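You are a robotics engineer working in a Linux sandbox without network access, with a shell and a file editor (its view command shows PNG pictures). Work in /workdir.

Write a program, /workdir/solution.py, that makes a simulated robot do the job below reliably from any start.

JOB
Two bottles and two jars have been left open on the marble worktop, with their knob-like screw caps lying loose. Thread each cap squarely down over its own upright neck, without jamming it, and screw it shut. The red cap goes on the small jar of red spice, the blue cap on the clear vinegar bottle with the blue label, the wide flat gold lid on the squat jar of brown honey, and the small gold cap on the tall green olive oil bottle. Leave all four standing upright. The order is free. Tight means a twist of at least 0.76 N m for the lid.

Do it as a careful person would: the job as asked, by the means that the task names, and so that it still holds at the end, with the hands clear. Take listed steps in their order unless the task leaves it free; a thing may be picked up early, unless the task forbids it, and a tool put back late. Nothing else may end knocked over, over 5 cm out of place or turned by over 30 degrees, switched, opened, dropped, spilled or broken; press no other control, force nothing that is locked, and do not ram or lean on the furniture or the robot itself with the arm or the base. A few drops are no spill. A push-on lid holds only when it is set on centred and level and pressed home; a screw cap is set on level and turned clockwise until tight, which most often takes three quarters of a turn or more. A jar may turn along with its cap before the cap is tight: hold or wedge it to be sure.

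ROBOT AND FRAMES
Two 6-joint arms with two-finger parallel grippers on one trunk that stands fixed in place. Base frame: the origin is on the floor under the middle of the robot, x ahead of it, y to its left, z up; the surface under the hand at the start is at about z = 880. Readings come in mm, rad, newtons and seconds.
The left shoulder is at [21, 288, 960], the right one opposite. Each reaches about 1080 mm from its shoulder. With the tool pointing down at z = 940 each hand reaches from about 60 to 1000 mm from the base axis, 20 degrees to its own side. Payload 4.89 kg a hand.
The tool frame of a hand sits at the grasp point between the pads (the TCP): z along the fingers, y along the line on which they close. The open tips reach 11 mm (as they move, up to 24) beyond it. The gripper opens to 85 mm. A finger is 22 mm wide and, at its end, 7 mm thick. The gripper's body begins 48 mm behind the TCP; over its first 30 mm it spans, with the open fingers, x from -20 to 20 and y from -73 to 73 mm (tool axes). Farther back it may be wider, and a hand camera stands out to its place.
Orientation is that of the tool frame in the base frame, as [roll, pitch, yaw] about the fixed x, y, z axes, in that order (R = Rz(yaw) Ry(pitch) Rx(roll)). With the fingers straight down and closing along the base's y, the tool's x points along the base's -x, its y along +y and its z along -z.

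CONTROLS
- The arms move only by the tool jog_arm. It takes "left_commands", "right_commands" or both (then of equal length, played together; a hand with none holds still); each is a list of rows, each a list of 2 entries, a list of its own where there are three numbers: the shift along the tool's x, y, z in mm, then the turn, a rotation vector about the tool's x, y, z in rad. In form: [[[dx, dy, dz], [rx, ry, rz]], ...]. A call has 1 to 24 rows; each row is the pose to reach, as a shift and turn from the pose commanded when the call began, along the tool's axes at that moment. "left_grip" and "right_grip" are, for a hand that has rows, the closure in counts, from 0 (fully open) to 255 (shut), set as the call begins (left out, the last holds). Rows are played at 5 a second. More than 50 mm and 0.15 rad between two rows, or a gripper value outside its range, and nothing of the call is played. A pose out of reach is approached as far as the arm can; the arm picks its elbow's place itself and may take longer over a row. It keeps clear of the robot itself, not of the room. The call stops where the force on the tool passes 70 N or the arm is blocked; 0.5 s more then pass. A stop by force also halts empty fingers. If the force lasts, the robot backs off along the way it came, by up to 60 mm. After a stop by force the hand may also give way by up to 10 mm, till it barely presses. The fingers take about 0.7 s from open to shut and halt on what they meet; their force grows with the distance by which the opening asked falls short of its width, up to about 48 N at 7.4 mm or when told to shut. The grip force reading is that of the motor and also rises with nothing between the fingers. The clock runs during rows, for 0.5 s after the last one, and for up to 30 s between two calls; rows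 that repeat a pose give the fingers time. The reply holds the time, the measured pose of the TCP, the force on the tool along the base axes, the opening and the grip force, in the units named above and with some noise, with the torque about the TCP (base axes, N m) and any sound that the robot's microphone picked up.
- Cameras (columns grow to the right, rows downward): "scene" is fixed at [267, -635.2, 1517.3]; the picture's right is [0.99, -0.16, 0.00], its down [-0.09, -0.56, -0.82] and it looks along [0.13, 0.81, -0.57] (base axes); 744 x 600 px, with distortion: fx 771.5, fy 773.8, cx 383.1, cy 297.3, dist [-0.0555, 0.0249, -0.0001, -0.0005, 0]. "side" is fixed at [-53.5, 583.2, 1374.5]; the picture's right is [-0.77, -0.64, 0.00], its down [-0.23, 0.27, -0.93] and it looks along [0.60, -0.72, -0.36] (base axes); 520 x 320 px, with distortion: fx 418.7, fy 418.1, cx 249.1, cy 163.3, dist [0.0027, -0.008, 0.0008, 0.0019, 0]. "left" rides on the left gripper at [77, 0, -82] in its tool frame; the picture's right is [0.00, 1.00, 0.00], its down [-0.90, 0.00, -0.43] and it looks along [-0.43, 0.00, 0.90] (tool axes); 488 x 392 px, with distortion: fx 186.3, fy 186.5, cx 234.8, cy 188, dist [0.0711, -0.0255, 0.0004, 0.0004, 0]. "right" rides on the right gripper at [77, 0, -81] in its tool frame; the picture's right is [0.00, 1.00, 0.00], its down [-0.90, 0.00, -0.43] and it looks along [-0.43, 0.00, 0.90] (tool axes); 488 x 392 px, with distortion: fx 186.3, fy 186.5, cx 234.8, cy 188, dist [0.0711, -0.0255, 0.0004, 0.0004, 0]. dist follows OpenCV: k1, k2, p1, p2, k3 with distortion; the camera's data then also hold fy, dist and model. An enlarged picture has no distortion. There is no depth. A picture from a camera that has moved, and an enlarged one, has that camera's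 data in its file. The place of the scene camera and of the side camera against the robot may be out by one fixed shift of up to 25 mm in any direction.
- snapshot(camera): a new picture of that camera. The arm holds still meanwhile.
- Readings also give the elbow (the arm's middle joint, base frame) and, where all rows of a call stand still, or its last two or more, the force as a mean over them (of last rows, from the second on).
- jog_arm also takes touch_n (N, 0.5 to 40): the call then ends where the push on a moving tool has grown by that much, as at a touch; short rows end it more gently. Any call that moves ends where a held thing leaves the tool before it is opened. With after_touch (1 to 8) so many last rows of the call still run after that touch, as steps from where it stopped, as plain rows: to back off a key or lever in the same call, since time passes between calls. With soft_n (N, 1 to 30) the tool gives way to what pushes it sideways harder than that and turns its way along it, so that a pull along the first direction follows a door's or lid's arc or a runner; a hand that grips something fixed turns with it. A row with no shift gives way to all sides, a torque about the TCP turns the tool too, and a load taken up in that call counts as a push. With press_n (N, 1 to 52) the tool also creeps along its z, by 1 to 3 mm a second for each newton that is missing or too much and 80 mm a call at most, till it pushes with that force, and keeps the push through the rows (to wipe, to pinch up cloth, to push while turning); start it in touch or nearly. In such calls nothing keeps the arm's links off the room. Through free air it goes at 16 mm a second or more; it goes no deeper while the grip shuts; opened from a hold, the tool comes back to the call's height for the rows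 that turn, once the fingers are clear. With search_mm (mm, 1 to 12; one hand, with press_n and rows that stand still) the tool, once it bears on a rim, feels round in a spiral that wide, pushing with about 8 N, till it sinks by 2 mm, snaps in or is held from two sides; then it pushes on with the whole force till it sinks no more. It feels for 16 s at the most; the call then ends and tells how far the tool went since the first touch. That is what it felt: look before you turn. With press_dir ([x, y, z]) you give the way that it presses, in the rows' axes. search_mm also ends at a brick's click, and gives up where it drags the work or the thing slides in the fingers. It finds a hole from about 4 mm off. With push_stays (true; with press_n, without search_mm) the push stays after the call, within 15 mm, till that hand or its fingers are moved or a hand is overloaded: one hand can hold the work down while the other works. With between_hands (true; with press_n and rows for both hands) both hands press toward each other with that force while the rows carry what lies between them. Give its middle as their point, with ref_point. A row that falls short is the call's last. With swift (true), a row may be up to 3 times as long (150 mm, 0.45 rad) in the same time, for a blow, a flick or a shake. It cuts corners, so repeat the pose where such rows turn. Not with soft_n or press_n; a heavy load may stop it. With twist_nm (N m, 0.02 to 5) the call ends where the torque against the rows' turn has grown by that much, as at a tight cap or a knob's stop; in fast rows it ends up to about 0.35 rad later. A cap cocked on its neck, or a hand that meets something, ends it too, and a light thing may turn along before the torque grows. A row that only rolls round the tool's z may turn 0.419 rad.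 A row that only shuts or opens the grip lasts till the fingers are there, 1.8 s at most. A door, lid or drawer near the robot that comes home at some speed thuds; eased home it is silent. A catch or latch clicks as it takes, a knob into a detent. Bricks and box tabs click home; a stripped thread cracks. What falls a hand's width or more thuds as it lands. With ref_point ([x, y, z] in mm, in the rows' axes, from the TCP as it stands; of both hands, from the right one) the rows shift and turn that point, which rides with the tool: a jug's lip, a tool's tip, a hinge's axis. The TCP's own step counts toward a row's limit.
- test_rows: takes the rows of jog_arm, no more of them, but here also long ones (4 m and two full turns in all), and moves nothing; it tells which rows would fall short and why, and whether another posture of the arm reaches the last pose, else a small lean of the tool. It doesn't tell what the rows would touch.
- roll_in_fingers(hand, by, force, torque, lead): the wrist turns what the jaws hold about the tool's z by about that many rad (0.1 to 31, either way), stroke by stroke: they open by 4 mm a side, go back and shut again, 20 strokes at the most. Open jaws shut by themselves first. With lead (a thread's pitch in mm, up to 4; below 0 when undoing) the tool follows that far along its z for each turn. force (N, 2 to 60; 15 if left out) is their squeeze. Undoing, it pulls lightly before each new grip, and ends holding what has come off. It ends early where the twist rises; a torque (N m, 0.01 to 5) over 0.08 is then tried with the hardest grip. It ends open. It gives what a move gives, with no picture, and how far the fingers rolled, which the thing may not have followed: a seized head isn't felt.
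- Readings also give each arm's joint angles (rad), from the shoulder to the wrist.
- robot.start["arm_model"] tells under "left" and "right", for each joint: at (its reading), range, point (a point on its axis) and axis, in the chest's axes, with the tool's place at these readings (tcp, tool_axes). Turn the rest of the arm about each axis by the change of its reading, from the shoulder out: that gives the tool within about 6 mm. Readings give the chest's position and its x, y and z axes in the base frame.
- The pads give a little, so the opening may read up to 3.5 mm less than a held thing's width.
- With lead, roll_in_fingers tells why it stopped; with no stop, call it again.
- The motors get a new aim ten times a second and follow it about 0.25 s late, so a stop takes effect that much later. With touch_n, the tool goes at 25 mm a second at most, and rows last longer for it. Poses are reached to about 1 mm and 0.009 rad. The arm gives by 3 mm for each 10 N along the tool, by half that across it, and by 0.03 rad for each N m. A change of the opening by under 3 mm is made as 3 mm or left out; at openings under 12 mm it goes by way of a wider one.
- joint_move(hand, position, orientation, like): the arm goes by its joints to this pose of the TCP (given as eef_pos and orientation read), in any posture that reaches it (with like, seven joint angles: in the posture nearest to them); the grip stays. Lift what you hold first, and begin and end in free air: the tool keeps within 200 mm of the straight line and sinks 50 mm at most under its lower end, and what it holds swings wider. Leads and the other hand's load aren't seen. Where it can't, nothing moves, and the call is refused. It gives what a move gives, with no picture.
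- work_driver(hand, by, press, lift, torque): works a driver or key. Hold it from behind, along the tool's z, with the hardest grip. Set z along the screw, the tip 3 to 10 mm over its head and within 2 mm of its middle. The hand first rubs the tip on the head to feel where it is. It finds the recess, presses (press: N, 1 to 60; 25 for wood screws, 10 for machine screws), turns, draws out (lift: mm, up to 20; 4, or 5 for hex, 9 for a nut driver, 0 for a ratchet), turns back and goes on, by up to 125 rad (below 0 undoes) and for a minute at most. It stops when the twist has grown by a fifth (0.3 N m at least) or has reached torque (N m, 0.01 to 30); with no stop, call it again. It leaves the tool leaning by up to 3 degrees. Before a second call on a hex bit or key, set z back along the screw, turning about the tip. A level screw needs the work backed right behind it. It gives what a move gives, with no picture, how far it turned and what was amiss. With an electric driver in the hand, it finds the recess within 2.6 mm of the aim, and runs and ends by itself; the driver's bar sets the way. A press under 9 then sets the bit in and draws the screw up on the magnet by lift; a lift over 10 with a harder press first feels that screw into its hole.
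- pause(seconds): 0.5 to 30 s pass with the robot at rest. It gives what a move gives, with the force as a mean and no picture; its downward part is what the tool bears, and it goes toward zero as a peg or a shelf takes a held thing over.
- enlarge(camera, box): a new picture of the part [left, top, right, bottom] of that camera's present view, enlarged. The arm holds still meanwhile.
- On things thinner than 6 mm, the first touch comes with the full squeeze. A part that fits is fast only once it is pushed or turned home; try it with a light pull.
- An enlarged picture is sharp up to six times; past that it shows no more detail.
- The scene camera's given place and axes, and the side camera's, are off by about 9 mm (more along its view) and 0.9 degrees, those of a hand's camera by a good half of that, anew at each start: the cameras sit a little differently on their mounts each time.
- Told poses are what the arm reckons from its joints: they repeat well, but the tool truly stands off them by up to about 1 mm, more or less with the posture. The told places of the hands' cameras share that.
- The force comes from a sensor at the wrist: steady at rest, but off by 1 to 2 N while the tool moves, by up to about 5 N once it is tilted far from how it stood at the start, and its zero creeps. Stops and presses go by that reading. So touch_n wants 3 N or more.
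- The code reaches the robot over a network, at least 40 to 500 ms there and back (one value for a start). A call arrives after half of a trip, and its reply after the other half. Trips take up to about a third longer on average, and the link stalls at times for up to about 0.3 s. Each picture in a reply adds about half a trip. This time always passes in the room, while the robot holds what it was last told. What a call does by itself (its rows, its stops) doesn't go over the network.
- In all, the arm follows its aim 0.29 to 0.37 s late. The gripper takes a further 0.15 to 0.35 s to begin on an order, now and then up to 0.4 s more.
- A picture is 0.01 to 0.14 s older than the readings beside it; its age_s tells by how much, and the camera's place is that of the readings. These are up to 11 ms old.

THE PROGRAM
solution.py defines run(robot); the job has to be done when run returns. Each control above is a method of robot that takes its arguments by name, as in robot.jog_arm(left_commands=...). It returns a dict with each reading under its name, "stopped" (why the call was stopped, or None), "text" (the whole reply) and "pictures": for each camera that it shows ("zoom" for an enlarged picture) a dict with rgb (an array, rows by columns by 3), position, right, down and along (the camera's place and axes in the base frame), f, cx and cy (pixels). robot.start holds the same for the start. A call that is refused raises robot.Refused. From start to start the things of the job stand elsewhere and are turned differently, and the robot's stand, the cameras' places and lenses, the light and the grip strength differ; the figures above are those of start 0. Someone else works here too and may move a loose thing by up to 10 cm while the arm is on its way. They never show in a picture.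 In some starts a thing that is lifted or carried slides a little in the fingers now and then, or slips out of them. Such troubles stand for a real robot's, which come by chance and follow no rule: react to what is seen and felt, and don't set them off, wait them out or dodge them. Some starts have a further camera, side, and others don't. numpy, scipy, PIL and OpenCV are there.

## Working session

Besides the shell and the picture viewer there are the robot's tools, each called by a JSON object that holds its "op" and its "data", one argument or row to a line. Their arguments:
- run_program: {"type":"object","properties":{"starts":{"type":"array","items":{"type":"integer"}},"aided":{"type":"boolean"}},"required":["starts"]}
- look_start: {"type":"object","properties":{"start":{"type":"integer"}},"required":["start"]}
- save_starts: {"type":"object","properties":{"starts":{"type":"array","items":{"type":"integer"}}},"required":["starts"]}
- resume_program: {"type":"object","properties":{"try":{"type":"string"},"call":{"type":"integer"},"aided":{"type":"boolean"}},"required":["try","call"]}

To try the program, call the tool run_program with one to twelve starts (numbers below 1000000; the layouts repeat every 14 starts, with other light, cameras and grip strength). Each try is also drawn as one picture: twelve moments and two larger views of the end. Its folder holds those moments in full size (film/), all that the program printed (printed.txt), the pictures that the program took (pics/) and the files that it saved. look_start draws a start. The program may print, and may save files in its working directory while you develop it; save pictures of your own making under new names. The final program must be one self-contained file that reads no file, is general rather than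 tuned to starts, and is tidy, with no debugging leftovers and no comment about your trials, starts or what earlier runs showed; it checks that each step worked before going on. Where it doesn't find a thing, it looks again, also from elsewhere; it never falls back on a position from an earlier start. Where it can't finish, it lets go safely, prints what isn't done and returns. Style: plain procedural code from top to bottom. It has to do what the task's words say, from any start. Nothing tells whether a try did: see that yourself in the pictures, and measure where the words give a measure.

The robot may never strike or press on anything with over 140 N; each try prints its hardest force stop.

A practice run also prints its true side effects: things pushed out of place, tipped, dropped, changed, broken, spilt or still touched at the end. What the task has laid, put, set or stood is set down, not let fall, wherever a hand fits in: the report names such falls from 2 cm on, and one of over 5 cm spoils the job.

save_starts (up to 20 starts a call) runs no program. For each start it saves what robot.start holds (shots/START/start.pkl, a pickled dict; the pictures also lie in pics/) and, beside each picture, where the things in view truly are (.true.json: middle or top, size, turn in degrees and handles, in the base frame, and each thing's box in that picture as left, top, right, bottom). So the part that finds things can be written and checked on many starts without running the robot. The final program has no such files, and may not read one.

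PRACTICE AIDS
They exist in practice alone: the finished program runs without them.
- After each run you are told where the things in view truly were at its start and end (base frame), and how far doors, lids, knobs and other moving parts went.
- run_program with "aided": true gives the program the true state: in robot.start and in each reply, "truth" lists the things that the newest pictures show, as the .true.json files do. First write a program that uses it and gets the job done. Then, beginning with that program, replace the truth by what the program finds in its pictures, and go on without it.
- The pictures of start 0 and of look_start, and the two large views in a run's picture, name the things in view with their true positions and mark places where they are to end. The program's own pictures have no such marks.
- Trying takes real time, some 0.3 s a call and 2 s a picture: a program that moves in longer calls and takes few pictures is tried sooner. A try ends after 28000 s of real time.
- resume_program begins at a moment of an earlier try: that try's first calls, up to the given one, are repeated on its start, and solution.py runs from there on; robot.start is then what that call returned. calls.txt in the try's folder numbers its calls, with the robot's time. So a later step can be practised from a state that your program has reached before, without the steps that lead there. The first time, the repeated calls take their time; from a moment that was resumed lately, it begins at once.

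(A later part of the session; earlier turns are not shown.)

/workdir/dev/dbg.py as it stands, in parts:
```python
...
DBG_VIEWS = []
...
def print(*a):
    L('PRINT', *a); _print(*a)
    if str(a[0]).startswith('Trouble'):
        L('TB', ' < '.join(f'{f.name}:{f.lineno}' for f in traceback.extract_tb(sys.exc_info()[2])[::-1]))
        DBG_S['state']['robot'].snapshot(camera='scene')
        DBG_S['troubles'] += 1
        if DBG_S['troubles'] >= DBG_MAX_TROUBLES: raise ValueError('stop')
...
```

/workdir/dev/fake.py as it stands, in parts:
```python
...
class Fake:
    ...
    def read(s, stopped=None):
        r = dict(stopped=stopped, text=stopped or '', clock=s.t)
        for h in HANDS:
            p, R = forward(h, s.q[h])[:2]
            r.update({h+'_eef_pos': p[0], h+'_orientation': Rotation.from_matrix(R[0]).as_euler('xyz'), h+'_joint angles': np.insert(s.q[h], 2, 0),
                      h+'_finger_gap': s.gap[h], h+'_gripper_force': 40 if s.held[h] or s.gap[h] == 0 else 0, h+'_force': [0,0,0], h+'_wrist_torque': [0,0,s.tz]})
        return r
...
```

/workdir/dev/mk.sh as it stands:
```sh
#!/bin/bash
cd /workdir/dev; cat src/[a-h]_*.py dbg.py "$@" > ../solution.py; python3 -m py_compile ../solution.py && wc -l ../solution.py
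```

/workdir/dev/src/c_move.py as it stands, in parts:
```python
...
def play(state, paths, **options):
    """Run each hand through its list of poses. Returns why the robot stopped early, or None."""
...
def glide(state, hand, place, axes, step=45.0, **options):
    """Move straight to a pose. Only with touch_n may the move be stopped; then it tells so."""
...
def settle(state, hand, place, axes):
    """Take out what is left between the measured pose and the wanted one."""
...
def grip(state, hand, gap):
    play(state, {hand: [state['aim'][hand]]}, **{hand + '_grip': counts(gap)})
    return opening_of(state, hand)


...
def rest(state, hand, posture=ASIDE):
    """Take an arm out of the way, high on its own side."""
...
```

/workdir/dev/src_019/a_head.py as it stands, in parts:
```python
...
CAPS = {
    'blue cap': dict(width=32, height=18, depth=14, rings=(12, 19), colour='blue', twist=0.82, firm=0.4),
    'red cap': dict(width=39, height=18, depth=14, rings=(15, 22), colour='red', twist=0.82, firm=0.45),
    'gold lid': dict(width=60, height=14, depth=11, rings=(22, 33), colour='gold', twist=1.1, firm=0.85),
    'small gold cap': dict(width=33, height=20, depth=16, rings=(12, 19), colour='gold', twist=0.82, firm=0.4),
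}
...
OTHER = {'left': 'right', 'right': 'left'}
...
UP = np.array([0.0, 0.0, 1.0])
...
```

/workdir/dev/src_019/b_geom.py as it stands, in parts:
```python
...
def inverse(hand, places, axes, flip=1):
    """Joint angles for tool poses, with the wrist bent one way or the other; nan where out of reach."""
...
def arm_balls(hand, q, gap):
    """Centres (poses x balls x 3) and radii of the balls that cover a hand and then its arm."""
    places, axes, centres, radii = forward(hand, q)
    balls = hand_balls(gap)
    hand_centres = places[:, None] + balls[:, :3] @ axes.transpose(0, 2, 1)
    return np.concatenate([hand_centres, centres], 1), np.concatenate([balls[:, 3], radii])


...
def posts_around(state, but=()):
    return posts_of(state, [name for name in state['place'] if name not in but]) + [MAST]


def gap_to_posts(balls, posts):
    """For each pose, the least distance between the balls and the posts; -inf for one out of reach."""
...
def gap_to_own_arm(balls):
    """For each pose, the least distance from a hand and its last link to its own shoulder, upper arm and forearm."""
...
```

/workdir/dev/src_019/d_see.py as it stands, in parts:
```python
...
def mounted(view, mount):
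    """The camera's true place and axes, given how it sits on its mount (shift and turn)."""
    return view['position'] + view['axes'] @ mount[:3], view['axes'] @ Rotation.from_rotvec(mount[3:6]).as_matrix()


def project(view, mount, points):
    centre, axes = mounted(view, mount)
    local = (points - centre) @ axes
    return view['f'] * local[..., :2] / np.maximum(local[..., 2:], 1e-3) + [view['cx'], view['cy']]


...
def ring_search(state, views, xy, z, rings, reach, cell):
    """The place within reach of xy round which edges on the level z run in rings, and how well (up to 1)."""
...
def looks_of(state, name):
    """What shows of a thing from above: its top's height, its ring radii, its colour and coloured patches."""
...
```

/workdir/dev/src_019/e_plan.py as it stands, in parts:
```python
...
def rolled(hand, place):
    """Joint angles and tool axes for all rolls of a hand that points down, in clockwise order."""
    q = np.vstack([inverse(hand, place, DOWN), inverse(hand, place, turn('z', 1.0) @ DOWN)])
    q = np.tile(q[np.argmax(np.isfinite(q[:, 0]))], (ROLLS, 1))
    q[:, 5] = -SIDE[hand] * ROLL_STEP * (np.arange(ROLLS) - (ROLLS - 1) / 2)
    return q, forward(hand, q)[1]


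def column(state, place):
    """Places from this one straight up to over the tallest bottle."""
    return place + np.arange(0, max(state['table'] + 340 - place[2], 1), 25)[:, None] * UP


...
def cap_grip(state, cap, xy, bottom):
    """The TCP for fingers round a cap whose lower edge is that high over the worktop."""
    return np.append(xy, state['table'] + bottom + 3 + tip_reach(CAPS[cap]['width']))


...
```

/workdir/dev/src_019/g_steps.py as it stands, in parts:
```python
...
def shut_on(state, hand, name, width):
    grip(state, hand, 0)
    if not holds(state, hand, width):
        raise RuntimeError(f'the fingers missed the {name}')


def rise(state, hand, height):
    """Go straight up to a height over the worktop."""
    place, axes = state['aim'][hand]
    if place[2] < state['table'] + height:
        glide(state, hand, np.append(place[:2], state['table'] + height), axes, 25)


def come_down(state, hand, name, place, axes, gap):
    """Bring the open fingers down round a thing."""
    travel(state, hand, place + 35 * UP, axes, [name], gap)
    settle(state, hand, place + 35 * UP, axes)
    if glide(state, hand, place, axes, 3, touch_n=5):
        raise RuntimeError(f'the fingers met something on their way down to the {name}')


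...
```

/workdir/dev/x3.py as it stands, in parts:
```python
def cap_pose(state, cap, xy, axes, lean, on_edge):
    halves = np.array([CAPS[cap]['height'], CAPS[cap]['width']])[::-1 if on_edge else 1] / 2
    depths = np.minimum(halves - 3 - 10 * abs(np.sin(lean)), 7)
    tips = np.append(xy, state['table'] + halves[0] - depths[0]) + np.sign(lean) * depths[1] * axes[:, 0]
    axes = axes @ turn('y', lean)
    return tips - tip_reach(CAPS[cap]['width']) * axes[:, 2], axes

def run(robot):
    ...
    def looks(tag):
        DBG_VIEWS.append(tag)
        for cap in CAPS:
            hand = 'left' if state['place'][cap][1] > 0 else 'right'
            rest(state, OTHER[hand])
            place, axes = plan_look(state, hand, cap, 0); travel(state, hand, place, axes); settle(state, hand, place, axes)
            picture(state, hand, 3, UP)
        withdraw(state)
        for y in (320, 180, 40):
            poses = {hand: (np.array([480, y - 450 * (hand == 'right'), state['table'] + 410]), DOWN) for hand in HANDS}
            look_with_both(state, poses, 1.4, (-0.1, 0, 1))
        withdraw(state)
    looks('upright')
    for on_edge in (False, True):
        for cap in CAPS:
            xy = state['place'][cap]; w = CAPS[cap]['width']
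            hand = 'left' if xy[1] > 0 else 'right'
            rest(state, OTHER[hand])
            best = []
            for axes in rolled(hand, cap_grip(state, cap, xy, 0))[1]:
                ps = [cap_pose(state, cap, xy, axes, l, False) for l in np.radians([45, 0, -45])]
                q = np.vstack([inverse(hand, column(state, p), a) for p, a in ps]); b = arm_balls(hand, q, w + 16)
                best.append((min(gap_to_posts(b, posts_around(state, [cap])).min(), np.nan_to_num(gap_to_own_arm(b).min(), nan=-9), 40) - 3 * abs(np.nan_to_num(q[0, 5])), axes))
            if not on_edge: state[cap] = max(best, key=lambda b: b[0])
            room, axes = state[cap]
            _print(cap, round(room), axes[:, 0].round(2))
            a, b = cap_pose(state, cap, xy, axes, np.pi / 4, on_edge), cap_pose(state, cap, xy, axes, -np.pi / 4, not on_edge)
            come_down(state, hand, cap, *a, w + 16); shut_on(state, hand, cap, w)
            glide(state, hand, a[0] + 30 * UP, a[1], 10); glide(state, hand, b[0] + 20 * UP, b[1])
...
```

View /tmp/a.png

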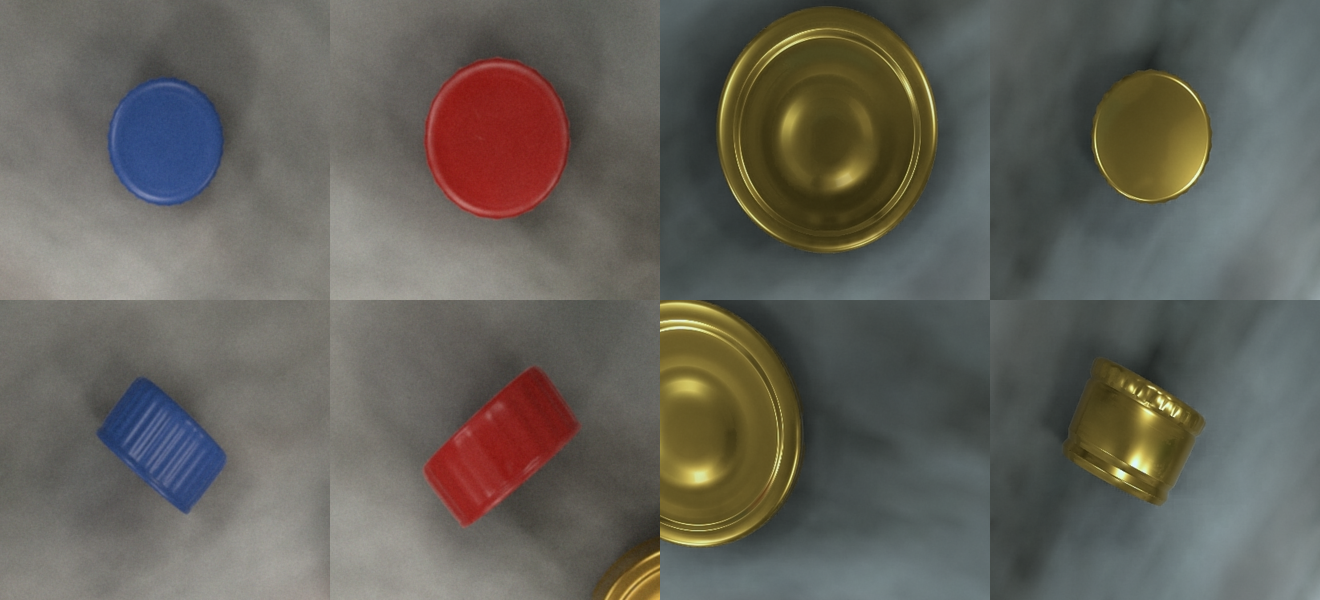

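```bash
cd /workdir/dev; python3 - <<'EOF'
s=open('x3.py').read()
i=s.index("    looks('upright')")
s=s[:i]+'''    for cap in CAPS:
        xy = state['place'][cap]; w = CAPS[cap]['width']
        hand = 'left' if xy[1] > 0 else 'right'
        rest(state, OTHER[hand])
        best = []
        for axes in rolled(hand, cap_grip(state, cap, xy, 0))[1]:
            ps = [cap_pose(state, cap, xy, axes, l, False) for l in np.radians([45, 0, -45])]
            q = np.vstack([inverse(hand, column(state, p), a) for p, a in ps]); b = arm_balls(hand, q, w + 16)
            best.append((min(gap_to_posts(b, posts_around(state, [cap])).min(), np.nan_to_num(gap_to_own_arm(b).min(), nan=-9), 40) - 3 * abs(np.nan_to_num(q[0, 5])), axes))
        room, axes = max(best, key=lambda b: b[0])
        for on_edge in (False, True):
            a, b = cap_pose(state, cap, xy, axes, np.pi / 4, on_edge), cap_pose(state, cap, xy, axes, -np.pi / 4, not on_edge)
            if on_edge:
                play(state, {hand: [cap_pose(state, cap, xy, axes, l, True) for l in np.linspace(-np.pi / 4, np.pi / 4, 13)[1:]] + [a]})
            else:
                come_down(state, hand, cap, *a, w + 16)
            shut_on(state, hand, cap, w)
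            glide(state, hand, a[0] + 30 * UP, a[1], 10); glide(state, hand, b[0] + 12 * UP, b[1])
            settle(state, hand, b[0] + 12 * UP, b[1])
            glide(state, hand, b[0] - 3 * UP, b[1], 1.5, touch_n=4)
            grip(state, hand, w + 8)
        rise(state, hand, 330)
        rest(state, hand)
    looks('inverted')
    pickle.dump(DBG_VIEWS, open('views.pkl', 'wb'))
'''
open('x4.py','w').write(s)
EOF
./mk.sh x4.py
```

```text
1371 ../solution.py
```

{"op": "run_program", "data": {
  "starts": [29,32],
  "aided": true
}}

```text
start 29: the program ran to its end; ended at 301 s after 129 calls; force stops 0; side effects: none; picture: runs/024_start29/film.png
truly, at the start (base frame, mm): spice jar middle [459.0, -149.0, 930.0], turned 146.0 degrees; honey jar middle [511.0, -24.0, 928.0], turned 99.0 degrees; bottle of white vinegar middle [521.0, -358.0, 996.0], turned -21.0 degrees; olive oil bottle middle [529.0, 199.0, 1024.0], turned -112.0 degrees; lid middle [380.0, 170.0, 890.0], turned 90.0 degrees; lid middle [380.0, 50.0, 887.0], turned 90.0 degrees; lid middle [370.0, -60.0, 889.0], turned 90.0 degrees
truly, at the end (base frame, mm): spice jar middle [459.0, -149.0, 930.0], turned 146.0 degrees; honey jar middle [511.0, -24.0, 928.0], turned 99.0 degrees; bottle of white vinegar middle [521.0, -358.0, 996.0], turned -21.0 degrees; olive oil bottle middle [529.0, 199.0, 1024.0], turned -112.0 degrees; salt mill top middle [610.0, -610.0, 1009.0], turned to 0.0 degrees (shut 0.0, open 360.0); pepper mill top middle [600.0, -690.0, 1009.0], turned to 0.0 degrees (shut 0.0, open 360.0)
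truly, parts that move: dial turns from 0 (shut) to 355 (open) degrees: 0 at the start, 0 to 0 on the way, 0 at the end; salt mill top turns from 0 (shut) to 360 (open) degrees: 0 at the start, 0 to 0 on the way, 0 at the end; pepper mill top turns from 0 (shut) to 360 (open) degrees: 0 at the start, 0 to 0 on the way, 0 at the end

start 32: the program crashed; ended at 156 s after 81 calls; force stops 0; side effects: none; picture: runs/024_start32/film.png
truly, at the start (base frame, mm): spice jar middle [442.0, -123.0, 930.0], turned 28.0 degrees; honey jar middle [474.0, 6.0, 928.0], turned -170.0 degrees; bottle of white vinegar middle [449.0, -247.0, 996.0], turned 113.0 degrees; olive oil bottle middle [494.0, 206.0, 1024.0], turned 177.0 degrees; lid middle [380.0, 220.0, 890.0], turned 90.0 degrees; lid middle [380.0, 100.0, 887.0], turned 90.0 degrees; lid middle [370.0, -10.0, 889.0], turned 90.0 degrees; lid middle [370.0, -150.0, 889.0], turned 90.0 degrees
truly, at the end (base frame, mm): 
truly, parts that move: dial turns from 0 (shut) to 355 (open) degrees: 0 at the start, 0 to 0 on the way, 0 at the end; salt mill top turns from 0 (shut) to 360 (open) degrees: 0 at the start, 0 to 0 on the way, 0 at the end; pepper mill top turns from 0 (shut) to 360 (open) degrees: 0 at the start, 0 to 0 on the way, 0 at the end
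Traceback (most recent call last):
  File "solution.py", line 1363, in run
    shut_on(state, hand, cap, w)
    ~~~~~~~^^^^^^^^^^^^^^^^^^^^^
  File "solution.py", line 908, in shut_on
    raise RuntimeError(f'the fingers missed the {name}')
RuntimeError: the fingers missed the gold lid
```

```bash
cd /workdir/runs/; tail -9 024_start32/log.txt | cut -c1-250; grep -A9 "shut_on.*g5[89]" 024_start29/log.txt | cut -c1-250; cd 024_start29/pics; ls *zoom.png | tail -10 | tr '\n' ' '; python3 - <<'EOF'
from PIL import Image
import glob
fs=sorted(glob.glob('*zoom.png'))[-10:]
ims=[Image.open(f) for f in fs[:4]]
w,h=ims[0].size
S=Image.new('RGB',(4*330,300+392))
for i,im in enumerate(ims): S.paste(im.crop((w//2-165,h//2-150,w//2+165,h//2+150)),(i%4*330,i//4*300))
S.paste(Image.open(fs[6]),(0,300)); S.paste(Image.open(fs[5]),(490,300))
S.save('/tmp/a.png')
EOF
```

```text
C 73 136.6 come_down/settle/glide   L[377.9, 94.3, 938.8] y1.32 F[3.3, 1.1, 2.1] T0.33 g76.4/0 (r F0 g48)  
C 74 139.9 come_down/glide {'touch_n': 5}  L[377.5, 94.1, 903.9] y1.32 F[3.7, 1.0, 2.7] T0.38 g76.4/0 (r F0 g48)  
C 75 142.0 shut_on/grip {'left_grip': 255}  L[377.5, 94.0, 904.1] y1.32 F[3.5, 0.7, 2.6] T0.36 g59.6/42 (r F0 g48)  
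C 76 143.7 glide   L[377.3, 94.4, 934.4] y1.32 F[3.6, 0.9, 1.5] T0.36 g59.6/43 (r F0 g48)  
C 77 146.9 glide   L[383.3, 116.3, 929.2] y1.32 F[-5.4, 0.7, -3.3] T0.5 g59.6/43 (r F1 g48)  
C 78 149.9 glide {'touch_n': 4}  L[383.1, 116.3, 916.4] y1.32 F[-4.9, 0.7, -2.7] T0.5 g59.6/43 (r F0 g48)  ["stopped in row 12 (left hand): the force on the tool changed by as much as was asked; the commanded pose now lies on the row's line, as far a
C 79 151.2 grip {'left_grip': 50}  L[383.1, 116.3, 916.4] y1.32 F[-4.8, 1.0, -3.2] T0.48 g68.4/0 (r F1 g48)  
C 80 154.5    L[375.7, 83.9, 916.5] y1.33 F[4.2, 1.2, 1.9] T0.41 g68.4/0 (r F0 g48)  
C 81 156.3 shut_on/grip {'left_grip': 255}  L[375.6, 84.0, 916.5] y1.33 F[4.0, 1.3, 2.0] T0.4 g0.0/32 (r F0 g48)  
C 72 164.2 shut_on/grip {'left_grip': 255}  L[382.9, 44.4, 903.5] y2.08 F[-0.5, -0.1, -0.1] T-0.08 g58.5/41 (r F0 g48)  
C 73 166.2 glide   L[382.9, 44.1, 933.3] y2.08 F[-0.4, -0.2, -0.6] T-0.06 g58.5/41 (r F1 g48)  
C 74 169.8 glide   L[371.6, 64.6, 928.7] y2.07 F[0.7, 0.3, 1.5] T-0.05 g58.5/42 (r F1 g48)  
C 75 171.3 settle/glide   L[372.7, 65.1, 927.7] y2.07 F[0.5, 0.6, 1.3] T-0.04 g58.5/41 (r F1 g48)  
C 76 172.7 settle/glide   L[371.7, 64.8, 928.7] y2.07 F[0.8, 0.7, 1.5] T-0.09 g58.5/41 (r F1 g48)  
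C 77 175.9 glide {'touch_n': 4}  L[371.5, 64.4, 916.3] y2.07 F[1.3, 0.4, 1.7] T-0.07 g58.5/41 (r F0 g48)  ["stopped in row 12 (left hand): the force on the tool changed by as much as was asked; the commanded pose now lies on the row's line, as far al
C 78 177.6 grip {'left_grip': 50}  L[371.5, 64.4, 916.3] y2.07 F[0.9, 0.6, 1.6] T-0.05 g68.5/0 (r F1 g48)  
C 79 181.3    L[388.2, 35.4, 916.7] y2.07 F[-0.7, -0.1, -0.2] T-0.09 g68.5/0 (r F1 g48)  
C 80 183.8 shut_on/grip {'left_grip': 255}  L[388.3, 35.4, 916.9] y2.07 F[-0.7, 0.1, -0.1] T-0.09 g59.6/41 (r F1 g48)  
C 81 185.8 glide   L[388.1, 35.5, 946.2] y2.07 F[-0.2, 0.1, -0.7] T-0.08 g59.6/42 (r F1 g48)  
C 82 189.4 glide   L[376.6, 56.1, 915.2] y2.07 F[1.1, 0.6, 1.6] T-0.09 g59.6/42 (r F1 g48)  
C 83 191.9 glide {'touch_n': 4}  L[377.0, 56.0, 908.6] y2.07 F[0.7, 0.3, 2.5] T-0.04 g59.6/41 (r F1 g48)  ["stopped in row 8 (left hand): the force on the tool changed by as much as was asked; the commanded pose now lies on the row's line, as far alo
C 84 193.6 grip {'left_grip': 50}  L[377.0, 56.0, 908.6] y2.07 F[0.6, 0.7, 2.3] T-0.04 g68.5/0 (r F0 g48)  
C 85 197.5 rise/glide   L[377.0, 56.5, 1209.7] y2.07 F[0.9, 0.8, 0.8] T-0.09 g68.5/0 (r F1 g48)  
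C 86 201.2 rest/travel   L[387.4, 542.4, 1328.7] y-3.14 F[0.4, -0.4, 0.1] T0.02 g68.5/0 (r F1 g48)  
C 87 206.2 come_down/travel {'left_grip': 108}  L[380.6, 159.9, 941.5] y1.63 F[-0.1, -0.6, 0.1] T-0.01 g49.2/0 (r F0 g48)  
C 88 209.8 come_down/glide {'touch_n': 5}  L[380.9, 160.2, 906.2] y1.63 F[-1.0, -0.8, 0.6] T-0.13 g49.2/0 (r F0 g48)  
C 89 212.0 shut_on/grip {'left_grip': 255}  L[381.0, 160.1, 906.4] y1.63 F[-0.7, -0.7, 1.0] T-0.1 g32.6/41 (r F0 g48)  
134_zoom.png 139_zoom.png 143_zoom.png 146_zoom.png 150_zoom.png 151_zoom.png 153_zoom.png 154_zoom.png 157_zoom.png 158_zoom.png 
```

View /tmp/a.png

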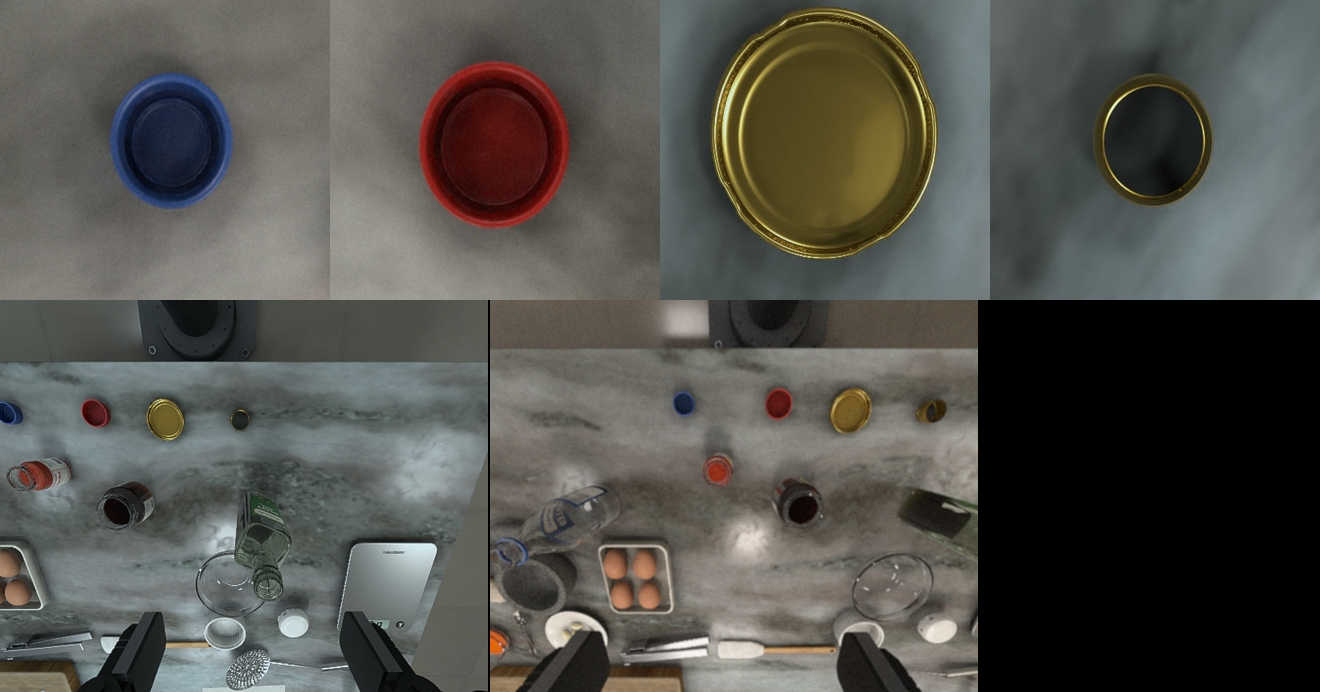

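```bash
cd /workdir/dev; cat > t11.py <<'EOF'
import pickle,glob,sys
for f in ('a_head','b_geom','c_move','d_see'): exec(open(f'/workdir/dev/src/{f}.py').read())
np.set_printoptions(suppress=True,linewidth=200,precision=2)
def load(d):
    vs=[v for v in pickle.load(open(d+'/views.pkl','rb')) if not isinstance(v,str)]
    for v in vs: v['rgb']=cv2.imdecode(v['png'],1)
    return vs
def profile(state, view, cap, xy):
    radii, angles = np.linspace(0.1, 0.9, 17) * CAPS[cap]['width'] / 2, np.linspace(0, 2 * np.pi, 60, endpoint=False)
    ring = radii[:, None] * np.exp(1j * angles)
    points = np.stack(np.broadcast_arrays(xy[0] + ring.real, xy[1] + ring.imag, state['table'] + CAPS[cap]['height']), -1)
    pixels = project(view, state['mount'][view['hand']], points).astype(np.float32)
    levels = np.log(np.median(cv2.remap(view['rgb'], pixels, None, cv2.INTER_LINEAR), 1) + 25.0)
    return levels - levels.mean(0)
def caplooks(d):
    out=[]
    for v in load(d):
        if v['caller'] not in ('sight','looks') or not v['mount']: continue
        c=mounted(v,v['mount'][v['hand']])[0]
        for cap in CAPS:
            if cap in v['place'] and np.linalg.norm(v['place'][cap]-c[:2])<6:
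                st=dict(mount=v['mount'],table=v['table'],capped=set())
                top,rings=looks_of(st,cap)[:2]
                xy,r=ring_search(st,[v],v['place'][cap],st['table']+top,rings,12,0.25)
                out.append((cap,d,v,st,xy,r))
    return out
if __name__=='__main__':
    P={c:[] for c in CAPS}
    for d in sorted(glob.glob('/workdir/runs/01[89]*'))+['/workdir/runs/024_start29']:
        for cap,d,v,st,xy,r in caplooks(d): P[cap].append((d[-11:],r,profile(st,v,cap,xy)))
    for cap,L in P.items():
        A=np.array([p for _,_,p in L]); up=A[:-1]
        print(cap,len(L),'round',np.array([r for _,r,_ in L]))
        D=np.sqrt(((A[:,None]-A[None])**2).mean((2,3)))
        print('  up-up max',D[:-1,:-1].max().round(3),'95%',np.percentile(D[:-1,:-1],95).round(3),'inv-up min',D[-1,:-1].min().round(3))
        print('  up mean',up.mean((0,2))); print('  up sd  ',up.mean(2).std(0)); print('  inv    ',A[-1].mean(1))
EOF
python3 t11.py
```

```text
blue cap 24 round [0.52 0.5  0.46 0.49 0.48 0.51 0.47 0.5  0.47 0.48 0.48 0.51 0.44 0.44 0.47 0.51 0.51 0.49 0.49 0.49 0.5  0.51 0.48 0.61]
  up-up max 0.042 95% 0.037 inv-up min 0.184
  up mean [-0.   -0.01 -0.01 -0.01 -0.01 -0.   -0.   -0.   -0.    0.    0.01  0.01  0.01  0.01  0.01  0.05 -0.06]
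  up sd   [0.01 0.01 0.01 0.01 0.01 0.   0.01 0.01 0.01 0.01 0.01 0.01 0.01 0.01 0.02 0.03 0.03]
  inv     [ 0.07  0.07  0.06  0.06  0.03 -0.   -0.04 -0.07 -0.08 -0.03 -0.06 -0.24 -0.29 -0.2   0.03  0.15  0.56]
red cap 21 round [0.62 0.57 0.6  0.6  0.6  0.6  0.6  0.6  0.6  0.58 0.55 0.6  0.55 0.59 0.58 0.59 0.6  0.57 0.59 0.61 0.7 ]
  up-up max 0.046 95% 0.037 inv-up min 0.122
  up mean [-0.03 -0.03 -0.03 -0.03 -0.02 -0.02 -0.02 -0.02 -0.03 -0.03 -0.03 -0.03 -0.04 -0.03 -0.01  0.09  0.3 ]
  up sd   [0.01 0.01 0.01 0.01 0.01 0.01 0.01 0.   0.01 0.01 0.01 0.01 0.01 0.01 0.01 0.03 0.04]
  inv     [ 0.05  0.07  0.06  0.05  0.04  0.02  0.02 -0.   -0.03 -0.05 -0.02  0.03  0.06 -0.28 -0.18 -0.04  0.21]
gold lid 16 round [0.66 0.63 0.61 0.61 0.62 0.61 0.65 0.63 0.65 0.61 0.61 0.64 0.62 0.63 0.63 0.65]
  up-up max 0.124 95% 0.093 inv-up min 0.156
  up mean [-0.11 -0.1  -0.07  0.01  0.11  0.16  0.1  -0.08 -0.1  -0.12 -0.11 -0.1  -0.1   0.14  0.15 -0.01  0.2 ]
  up sd   [0.03 0.02 0.02 0.01 0.02 0.02 0.02 0.02 0.02 0.02 0.01 0.01 0.02 0.09 0.08 0.02 0.04]
  inv     [ 0.05  0.04  0.05  0.05  0.05  0.05  0.05  0.05  0.04  0.04  0.   -0.01  0.08 -0.05 -0.11 -0.07 -0.29]
small gold cap 21 round [0.37 0.39 0.37 0.36 0.4  0.36 0.4  0.36 0.38 0.36 0.38 0.37 0.38 0.37 0.38 0.37 0.36 0.4  0.39 0.37 0.58]
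  up-up max 0.086 95% 0.069 inv-up min 0.153
  up mean [-0.1  -0.09 -0.08 -0.06 -0.05 -0.03 -0.02 -0.01 -0.    0.01  0.01  0.02  0.03  0.04  0.05  0.13  0.17]
  up sd   [0.04 0.04 0.03 0.02 0.02 0.02 0.01 0.01 0.02 0.02 0.02 0.02 0.02 0.02 0.02 0.04 0.06]
  inv     [ 0.02  0.01  0.01 -0.01 -0.03 -0.06 -0.08 -0.09 -0.09 -0.09 -0.08 -0.06 -0.06 -0.11  0.49  0.08  0.17]
```

```bash
cd /workdir/dev; ls; wc -l src/*; cat src/a_head.py src/b_geom.py
```

```text
base.py
brief.py
build.sh
dbg.py
det.py
e1.py
e2.py
e3.py
e4.py
e5.py
e6.py
e7.py
e8.py
e9.py
ed.py
fake.py
kin.py
lg.sh
mk.sh
mot0.py
plan0.py
sheet.py
slides.py
src
src_017
src_019
t1.py
t10.py
t11.py
t2.py
t3.py
t4.py
t5.py
t6.py
t7.py
t8.py
t9.py
v2.py
vis.py
x1.py
x2.py
x3.py
x4.py
   60 src/a_head.py
  134 src/b_geom.py
  199 src/c_move.py
  231 src/d_see.py
  183 src/e_plan.py
   91 src/f_look.py
  332 src/g_steps.py
 1230 total
"""Screw four loose caps onto their bottles and jars.

One hand holds the vessel from the side while the other sets the cap on from above and turns it tight.
Lengths are in mm and angles in rad, in the base frame; heights in the tables are above the worktop.
"""
import itertools

import cv2
import numpy as np
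from scipy.optimize import least_squares
from scipy.signal import fftconvolve
from scipy.spatial.distance import cdist
from scipy.spatial.transform import Rotation

# outline: (radius, height) of stacked cylinders; rings: radii of the round edges seen from above;
# patches: (height, radius, share) of discs in which at least that share shows the thing's colour.
VESSELS = {
    'vinegar bottle': dict(cap='blue cap', width=66, height=233, outline=[(33, 160), (26, 185), (17, 233)],
                           grips=(75, 100, 125), rings=(9, 17), colour='blue', patches=[(213, 20, 0.1)]),
    'spice jar': dict(cap='red cap', width=43, height=100, outline=[(22, 82), (19, 100)],
                      grips=(48, 56), rings=(11, 19), colour='red', patches=[(50, 16, 0.6), (80, 16, 0.6)]),
    'oil bottle': dict(cap='small gold cap', width=62, height=288, outline=[(40, 210), (28, 228), (16, 288)],
                       grips=(90, 125, 160), rings=(9, 17), colour='green',
                       patches=[(120, 28, 0.3), (200, 28, 0.3)]),
    'honey jar': dict(cap='gold lid', width=70, height=96, outline=[(35, 78), (29, 96)],
                      grips=(48, 56), rings=(19, 30), colour='brown', patches=[(50, 24, 0.6), (80, 24, 0.6)]),
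}
# depth: how far a cap's lower edge ends under the rim; twist: what it is tightened to (N m);
# firm: the least twist that will do where the pads slip on a narrow cap before that.
CAPS = {
    'blue cap': dict(width=32, height=18, depth=14, rings=(12, 19), colour='blue', twist=0.82, firm=0.4),
    'red cap': dict(width=39, height=18, depth=14, rings=(15, 22), colour='red', twist=0.82, firm=0.45),
    'gold lid': dict(width=60, height=14, depth=11, rings=(22, 33), colour='gold', twist=1.1, firm=0.85),
    'small gold cap': dict(width=33, height=20, depth=16, rings=(12, 19), colour='gold', twist=0.82, firm=0.4),
}
THINGS = {**VESSELS, **CAPS}
WORKTOP = 880.0
ROUNDS = 16

HANDS = ('left', 'right')
OTHER = {'left': 'right', 'right': 'left'}
SIDE = {'left': 1, 'right': -1}
UP = np.array([0.0, 0.0, 1.0])
DOWN = np.diag([-1.0, 1.0, -1.0])
STILL = [[0, 0, 0], [0, 0, 0]]

# The left arm; the right one is its mirror image.
ARM_FOOT = np.array([60.0, 420.0, 960.0])
JOINT_LOW = np.array([-2.9, -1.6, 0.25, -1.1, -2.85, -2.98])
JOINT_HIGH = np.array([2.9, 1.9, 2.8, 4.7, 2.85, 2.98])
RESTS = np.array([[swivel, -0.27, 1.3, 1.03, np.pi / 2, swivel] for swivel in (-0.75, -0.4, -0.07, 0.25)])
ASIDE = RESTS[0]
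ROLLS, ROLL_STEP, STROKE = 42, 0.14, 21
MAST = (-70, 0, 40, 2000)
FINGER_BALLS = 46
SHOULDER_BULGE = 32
CAMERA_PLACE = np.array([77.0, 0.0, -81.0])
CAMERA_AXES = Rotation.from_euler('zy', [np.pi / 2, -0.4445]).as_matrix()


# ---------------------------------------------------------------- the robot's shape

def turn(axis, angle):
    return Rotation.from_euler(axis, angle).as_matrix()


def forward(hand, q):
    """For rows of joint angles: the tool's places and axes, and balls that cover the arm."""
    q1, q2, q3, q4, q5, q6 = np.atleast_2d(q).T[:, :, None]
    out = np.hstack([np.cos(q1), -np.sin(q1), 0 * q1])
    side = np.cross(UP, out)
    shoulder = ARM_FOOT - 138 * side
    upper_end = shoulder + 425 * (np.sin(q2) * out + np.cos(q2) * UP)
    elbow = upper_end + 131 * side
    wrist1 = elbow + 392 * (np.sin(q2 + q3) * out + np.cos(q2 + q3) * UP)
    wrist2 = wrist1 - 127 * side
    pitch = q2 + q3 - q4
    link = np.cos(pitch) * out - np.sin(pitch) * UP
    wrist3 = wrist2 + 100 * link
    z = -np.cos(q5) * side - np.sin(q5) * np.cross(link, side)
    x = -np.cos(q6) * link + np.sin(q6) * np.cross(z, link)
    rods = [(shoulder + 138 * side, shoulder, 56, 3), (shoulder, upper_end, 56, 8),
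            (upper_end - 15 * side, elbow + 10 * side, 64, 3), (elbow, wrist1, 46, 9),
            (wrist1 + 20 * side, wrist2, 46, 4), (wrist2 - 20 * link, wrist3, 46, 4),
            (wrist3 - 20 * z, wrist3 + 115 * z, 42, 6)]
    centres = np.concatenate([np.linspace(a, b, n, axis=1) for a, b, _, n in rods], 1)
    radii = np.concatenate([np.full(n, r) for _, _, r, n in rods])
    mirror = np.array([1, SIDE[hand], 1])
    axes = np.stack([x * mirror, np.cross(z * mirror, x * mirror), z * mirror], -1)
    return (wrist3 + 242 * z) * mirror, axes, centres * mirror, radii


def inverse(hand, places, axes, flip=1):
    """Joint angles for tool poses, with the wrist bent one way or the other; nan where out of reach."""
    mirror = np.array([1, SIDE[hand], 1])
    places = np.atleast_2d(places) * mirror
    axes = np.broadcast_to(axes, (len(places), 3, 3))
    x, z = axes[:, :, 0] * mirror, axes[:, :, 2] * mirror
    wrist3 = places - 242 * z - ARM_FOOT
    with np.errstate(invalid='ignore'):
        q1 = -np.arctan2(wrist3[:, 1], wrist3[:, 0]) - np.arcsin(134 / np.hypot(wrist3[:, 0], wrist3[:, 1]))
        out = np.stack([np.cos(q1), -np.sin(q1), 0 * q1], -1)
        q5 = flip * np.arccos(-np.vecdot(z, np.cross(UP, out)))
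        pitch = np.arctan2(-flip * np.vecdot(z, out), -flip * z[:, 2])
        link = np.cos(pitch)[:, None] * out - np.sin(pitch)[:, None] * UP
        wrist2 = wrist3 - 100 * link
        reach, rise = np.vecdot(wrist2, out), wrist2[:, 2]
        q3 = np.arccos((reach ** 2 + rise ** 2 - 425 ** 2 - 392 ** 2) / (2 * 425 * 392))
    q2 = np.arctan2(reach, rise) - np.arctan2(392 * np.sin(q3), 425 + 392 * np.cos(q3))
    q4 = (q2 + q3 - pitch + 1.3) % (2 * np.pi) - 1.3
    q6 = np.arctan2(np.vecdot(x, np.cross(z, link)), -np.vecdot(x, link))
    q = np.stack([q1, q2, q3, q4, q5, q6], -1)
    q[~np.all((q > JOINT_LOW) & (q < JOINT_HIGH), -1) | (np.abs(q5) < 0.3)] = np.nan
    return q


def tip_reach(gap):
    """How far the finger tips reach beyond the TCP at this opening."""
    return np.sqrt(57 ** 2 - (gap / 2 - 6) ** 2) - 32.6


def hand_balls(gap):
    """Balls (x, y, z, radius) in the tool frame that cover the fingers, then the body and the camera."""
    half, tip = gap / 2, tip_reach(gap)
    fingers, body = [], [(79, 0, -96, 22), (55, 0, -112, 10)]
    for s in (-1, 1):
        fingers += [(x, s * (half + 3.5), tip - 3.5, 4) for x in (-8, 0, 8)]
        fingers += [(x, s * (half + 6.5), tip - d, 7) for x in (-5, 5) for d in (12, 23, 34)]
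        for x in (-10, 10):
            fingers += [(x, s * y, z, 11) for y, z in np.linspace([half + 21, tip - 50], [58, -60 - 0.28 * gap], 4)]
            fingers += [(x, s * y, z, 11) for y, z in np.linspace([half + 8, tip - 47], [16, -64], 3)]
        body += [(0, s * 12, -67, 21), (0, s * 26, -83, 20), (-43, s * 6, -91, 13), (-43, s * 6, -107, 13)]
    body += [(26 * np.cos(a), 26 * np.sin(a), -110, 14) for a in np.arange(8) * np.pi / 4]
    return np.array(fingers + body)


def arm_balls(hand, q, gap):
    """Centres (poses x balls x 3) and radii of the balls that cover a hand and then its arm."""
    places, axes, centres, radii = forward(hand, q)
    balls = hand_balls(gap)
    hand_centres = places[:, None] + balls[:, :3] @ axes.transpose(0, 2, 1)
    return np.concatenate([hand_centres, centres], 1), np.concatenate([balls[:, 3], radii])


def posts_of(state, names):
    """Upright cylinders (x, y, radius, top) that cover these things."""
    posts = []
    for name in names:
        thing = THINGS[name]
        outline = thing.get('outline', [(thing['width'] / 2, thing['height'])])
        if name in state['capped']:
            outline = outline + [(CAPS[thing['cap']]['width'] / 2, thing['height'] + 8)]
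        posts += [(*state['place'][name], radius, state['table'] + top) for radius, top in outline]
    return posts


def posts_around(state, but=()):
    return posts_of(state, [name for name in state['place'] if name not in but]) + [MAST]


def gap_to_posts(balls, posts):
    """For each pose, the least distance between the balls and the posts; -inf for one out of reach."""
    centres, radii = balls
    gaps = np.full(centres.shape[:-1], np.inf)
    for x, y, radius, top in posts:
        beside = np.hypot(centres[..., 0] - x, centres[..., 1] - y) - radius
        above = centres[..., 2] - top
        outside = np.hypot(np.maximum(beside, 0), np.maximum(above, 0))
        gaps = np.minimum(gaps, outside + np.minimum(np.maximum(beside, above), 0) - radii)
    return np.nan_to_num(gaps.min(-1), nan=-np.inf)


def gap_to_level(balls, near_x, z):
    """For each pose, how far the balls keep out of the space beyond near_x and under z."""
    centres, radii = balls
    return (np.maximum(near_x - centres[..., 0], centres[..., 2] - z) - radii).min(-1)


def gap_to_arm(balls, other):
    """For each pose, the least distance between the balls and those of the other arm in one pose."""
    centres, radii = balls
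    gaps = (cdist(centres.reshape(-1, 3), other[0][0]) - other[1]).min(-1).reshape(centres.shape[:-1]) - radii
    return np.nan_to_num(gaps.min(-1), nan=-np.inf)


def gap_to_own_arm(balls):
    """For each pose, the least distance from a hand and its last link to its own shoulder, upper arm and forearm."""
    centres, radii = balls
    hand, arm = np.r_[:len(radii) - 37, -6:0], np.r_[-37:-14]
    gaps = np.linalg.norm(centres[:, hand, None] - centres[:, None, arm], axis=-1) - radii[hand, None] - radii[arm]
    gaps[..., :3] -= SHOULDER_BULGE
    return gaps.min((1, 2))
```

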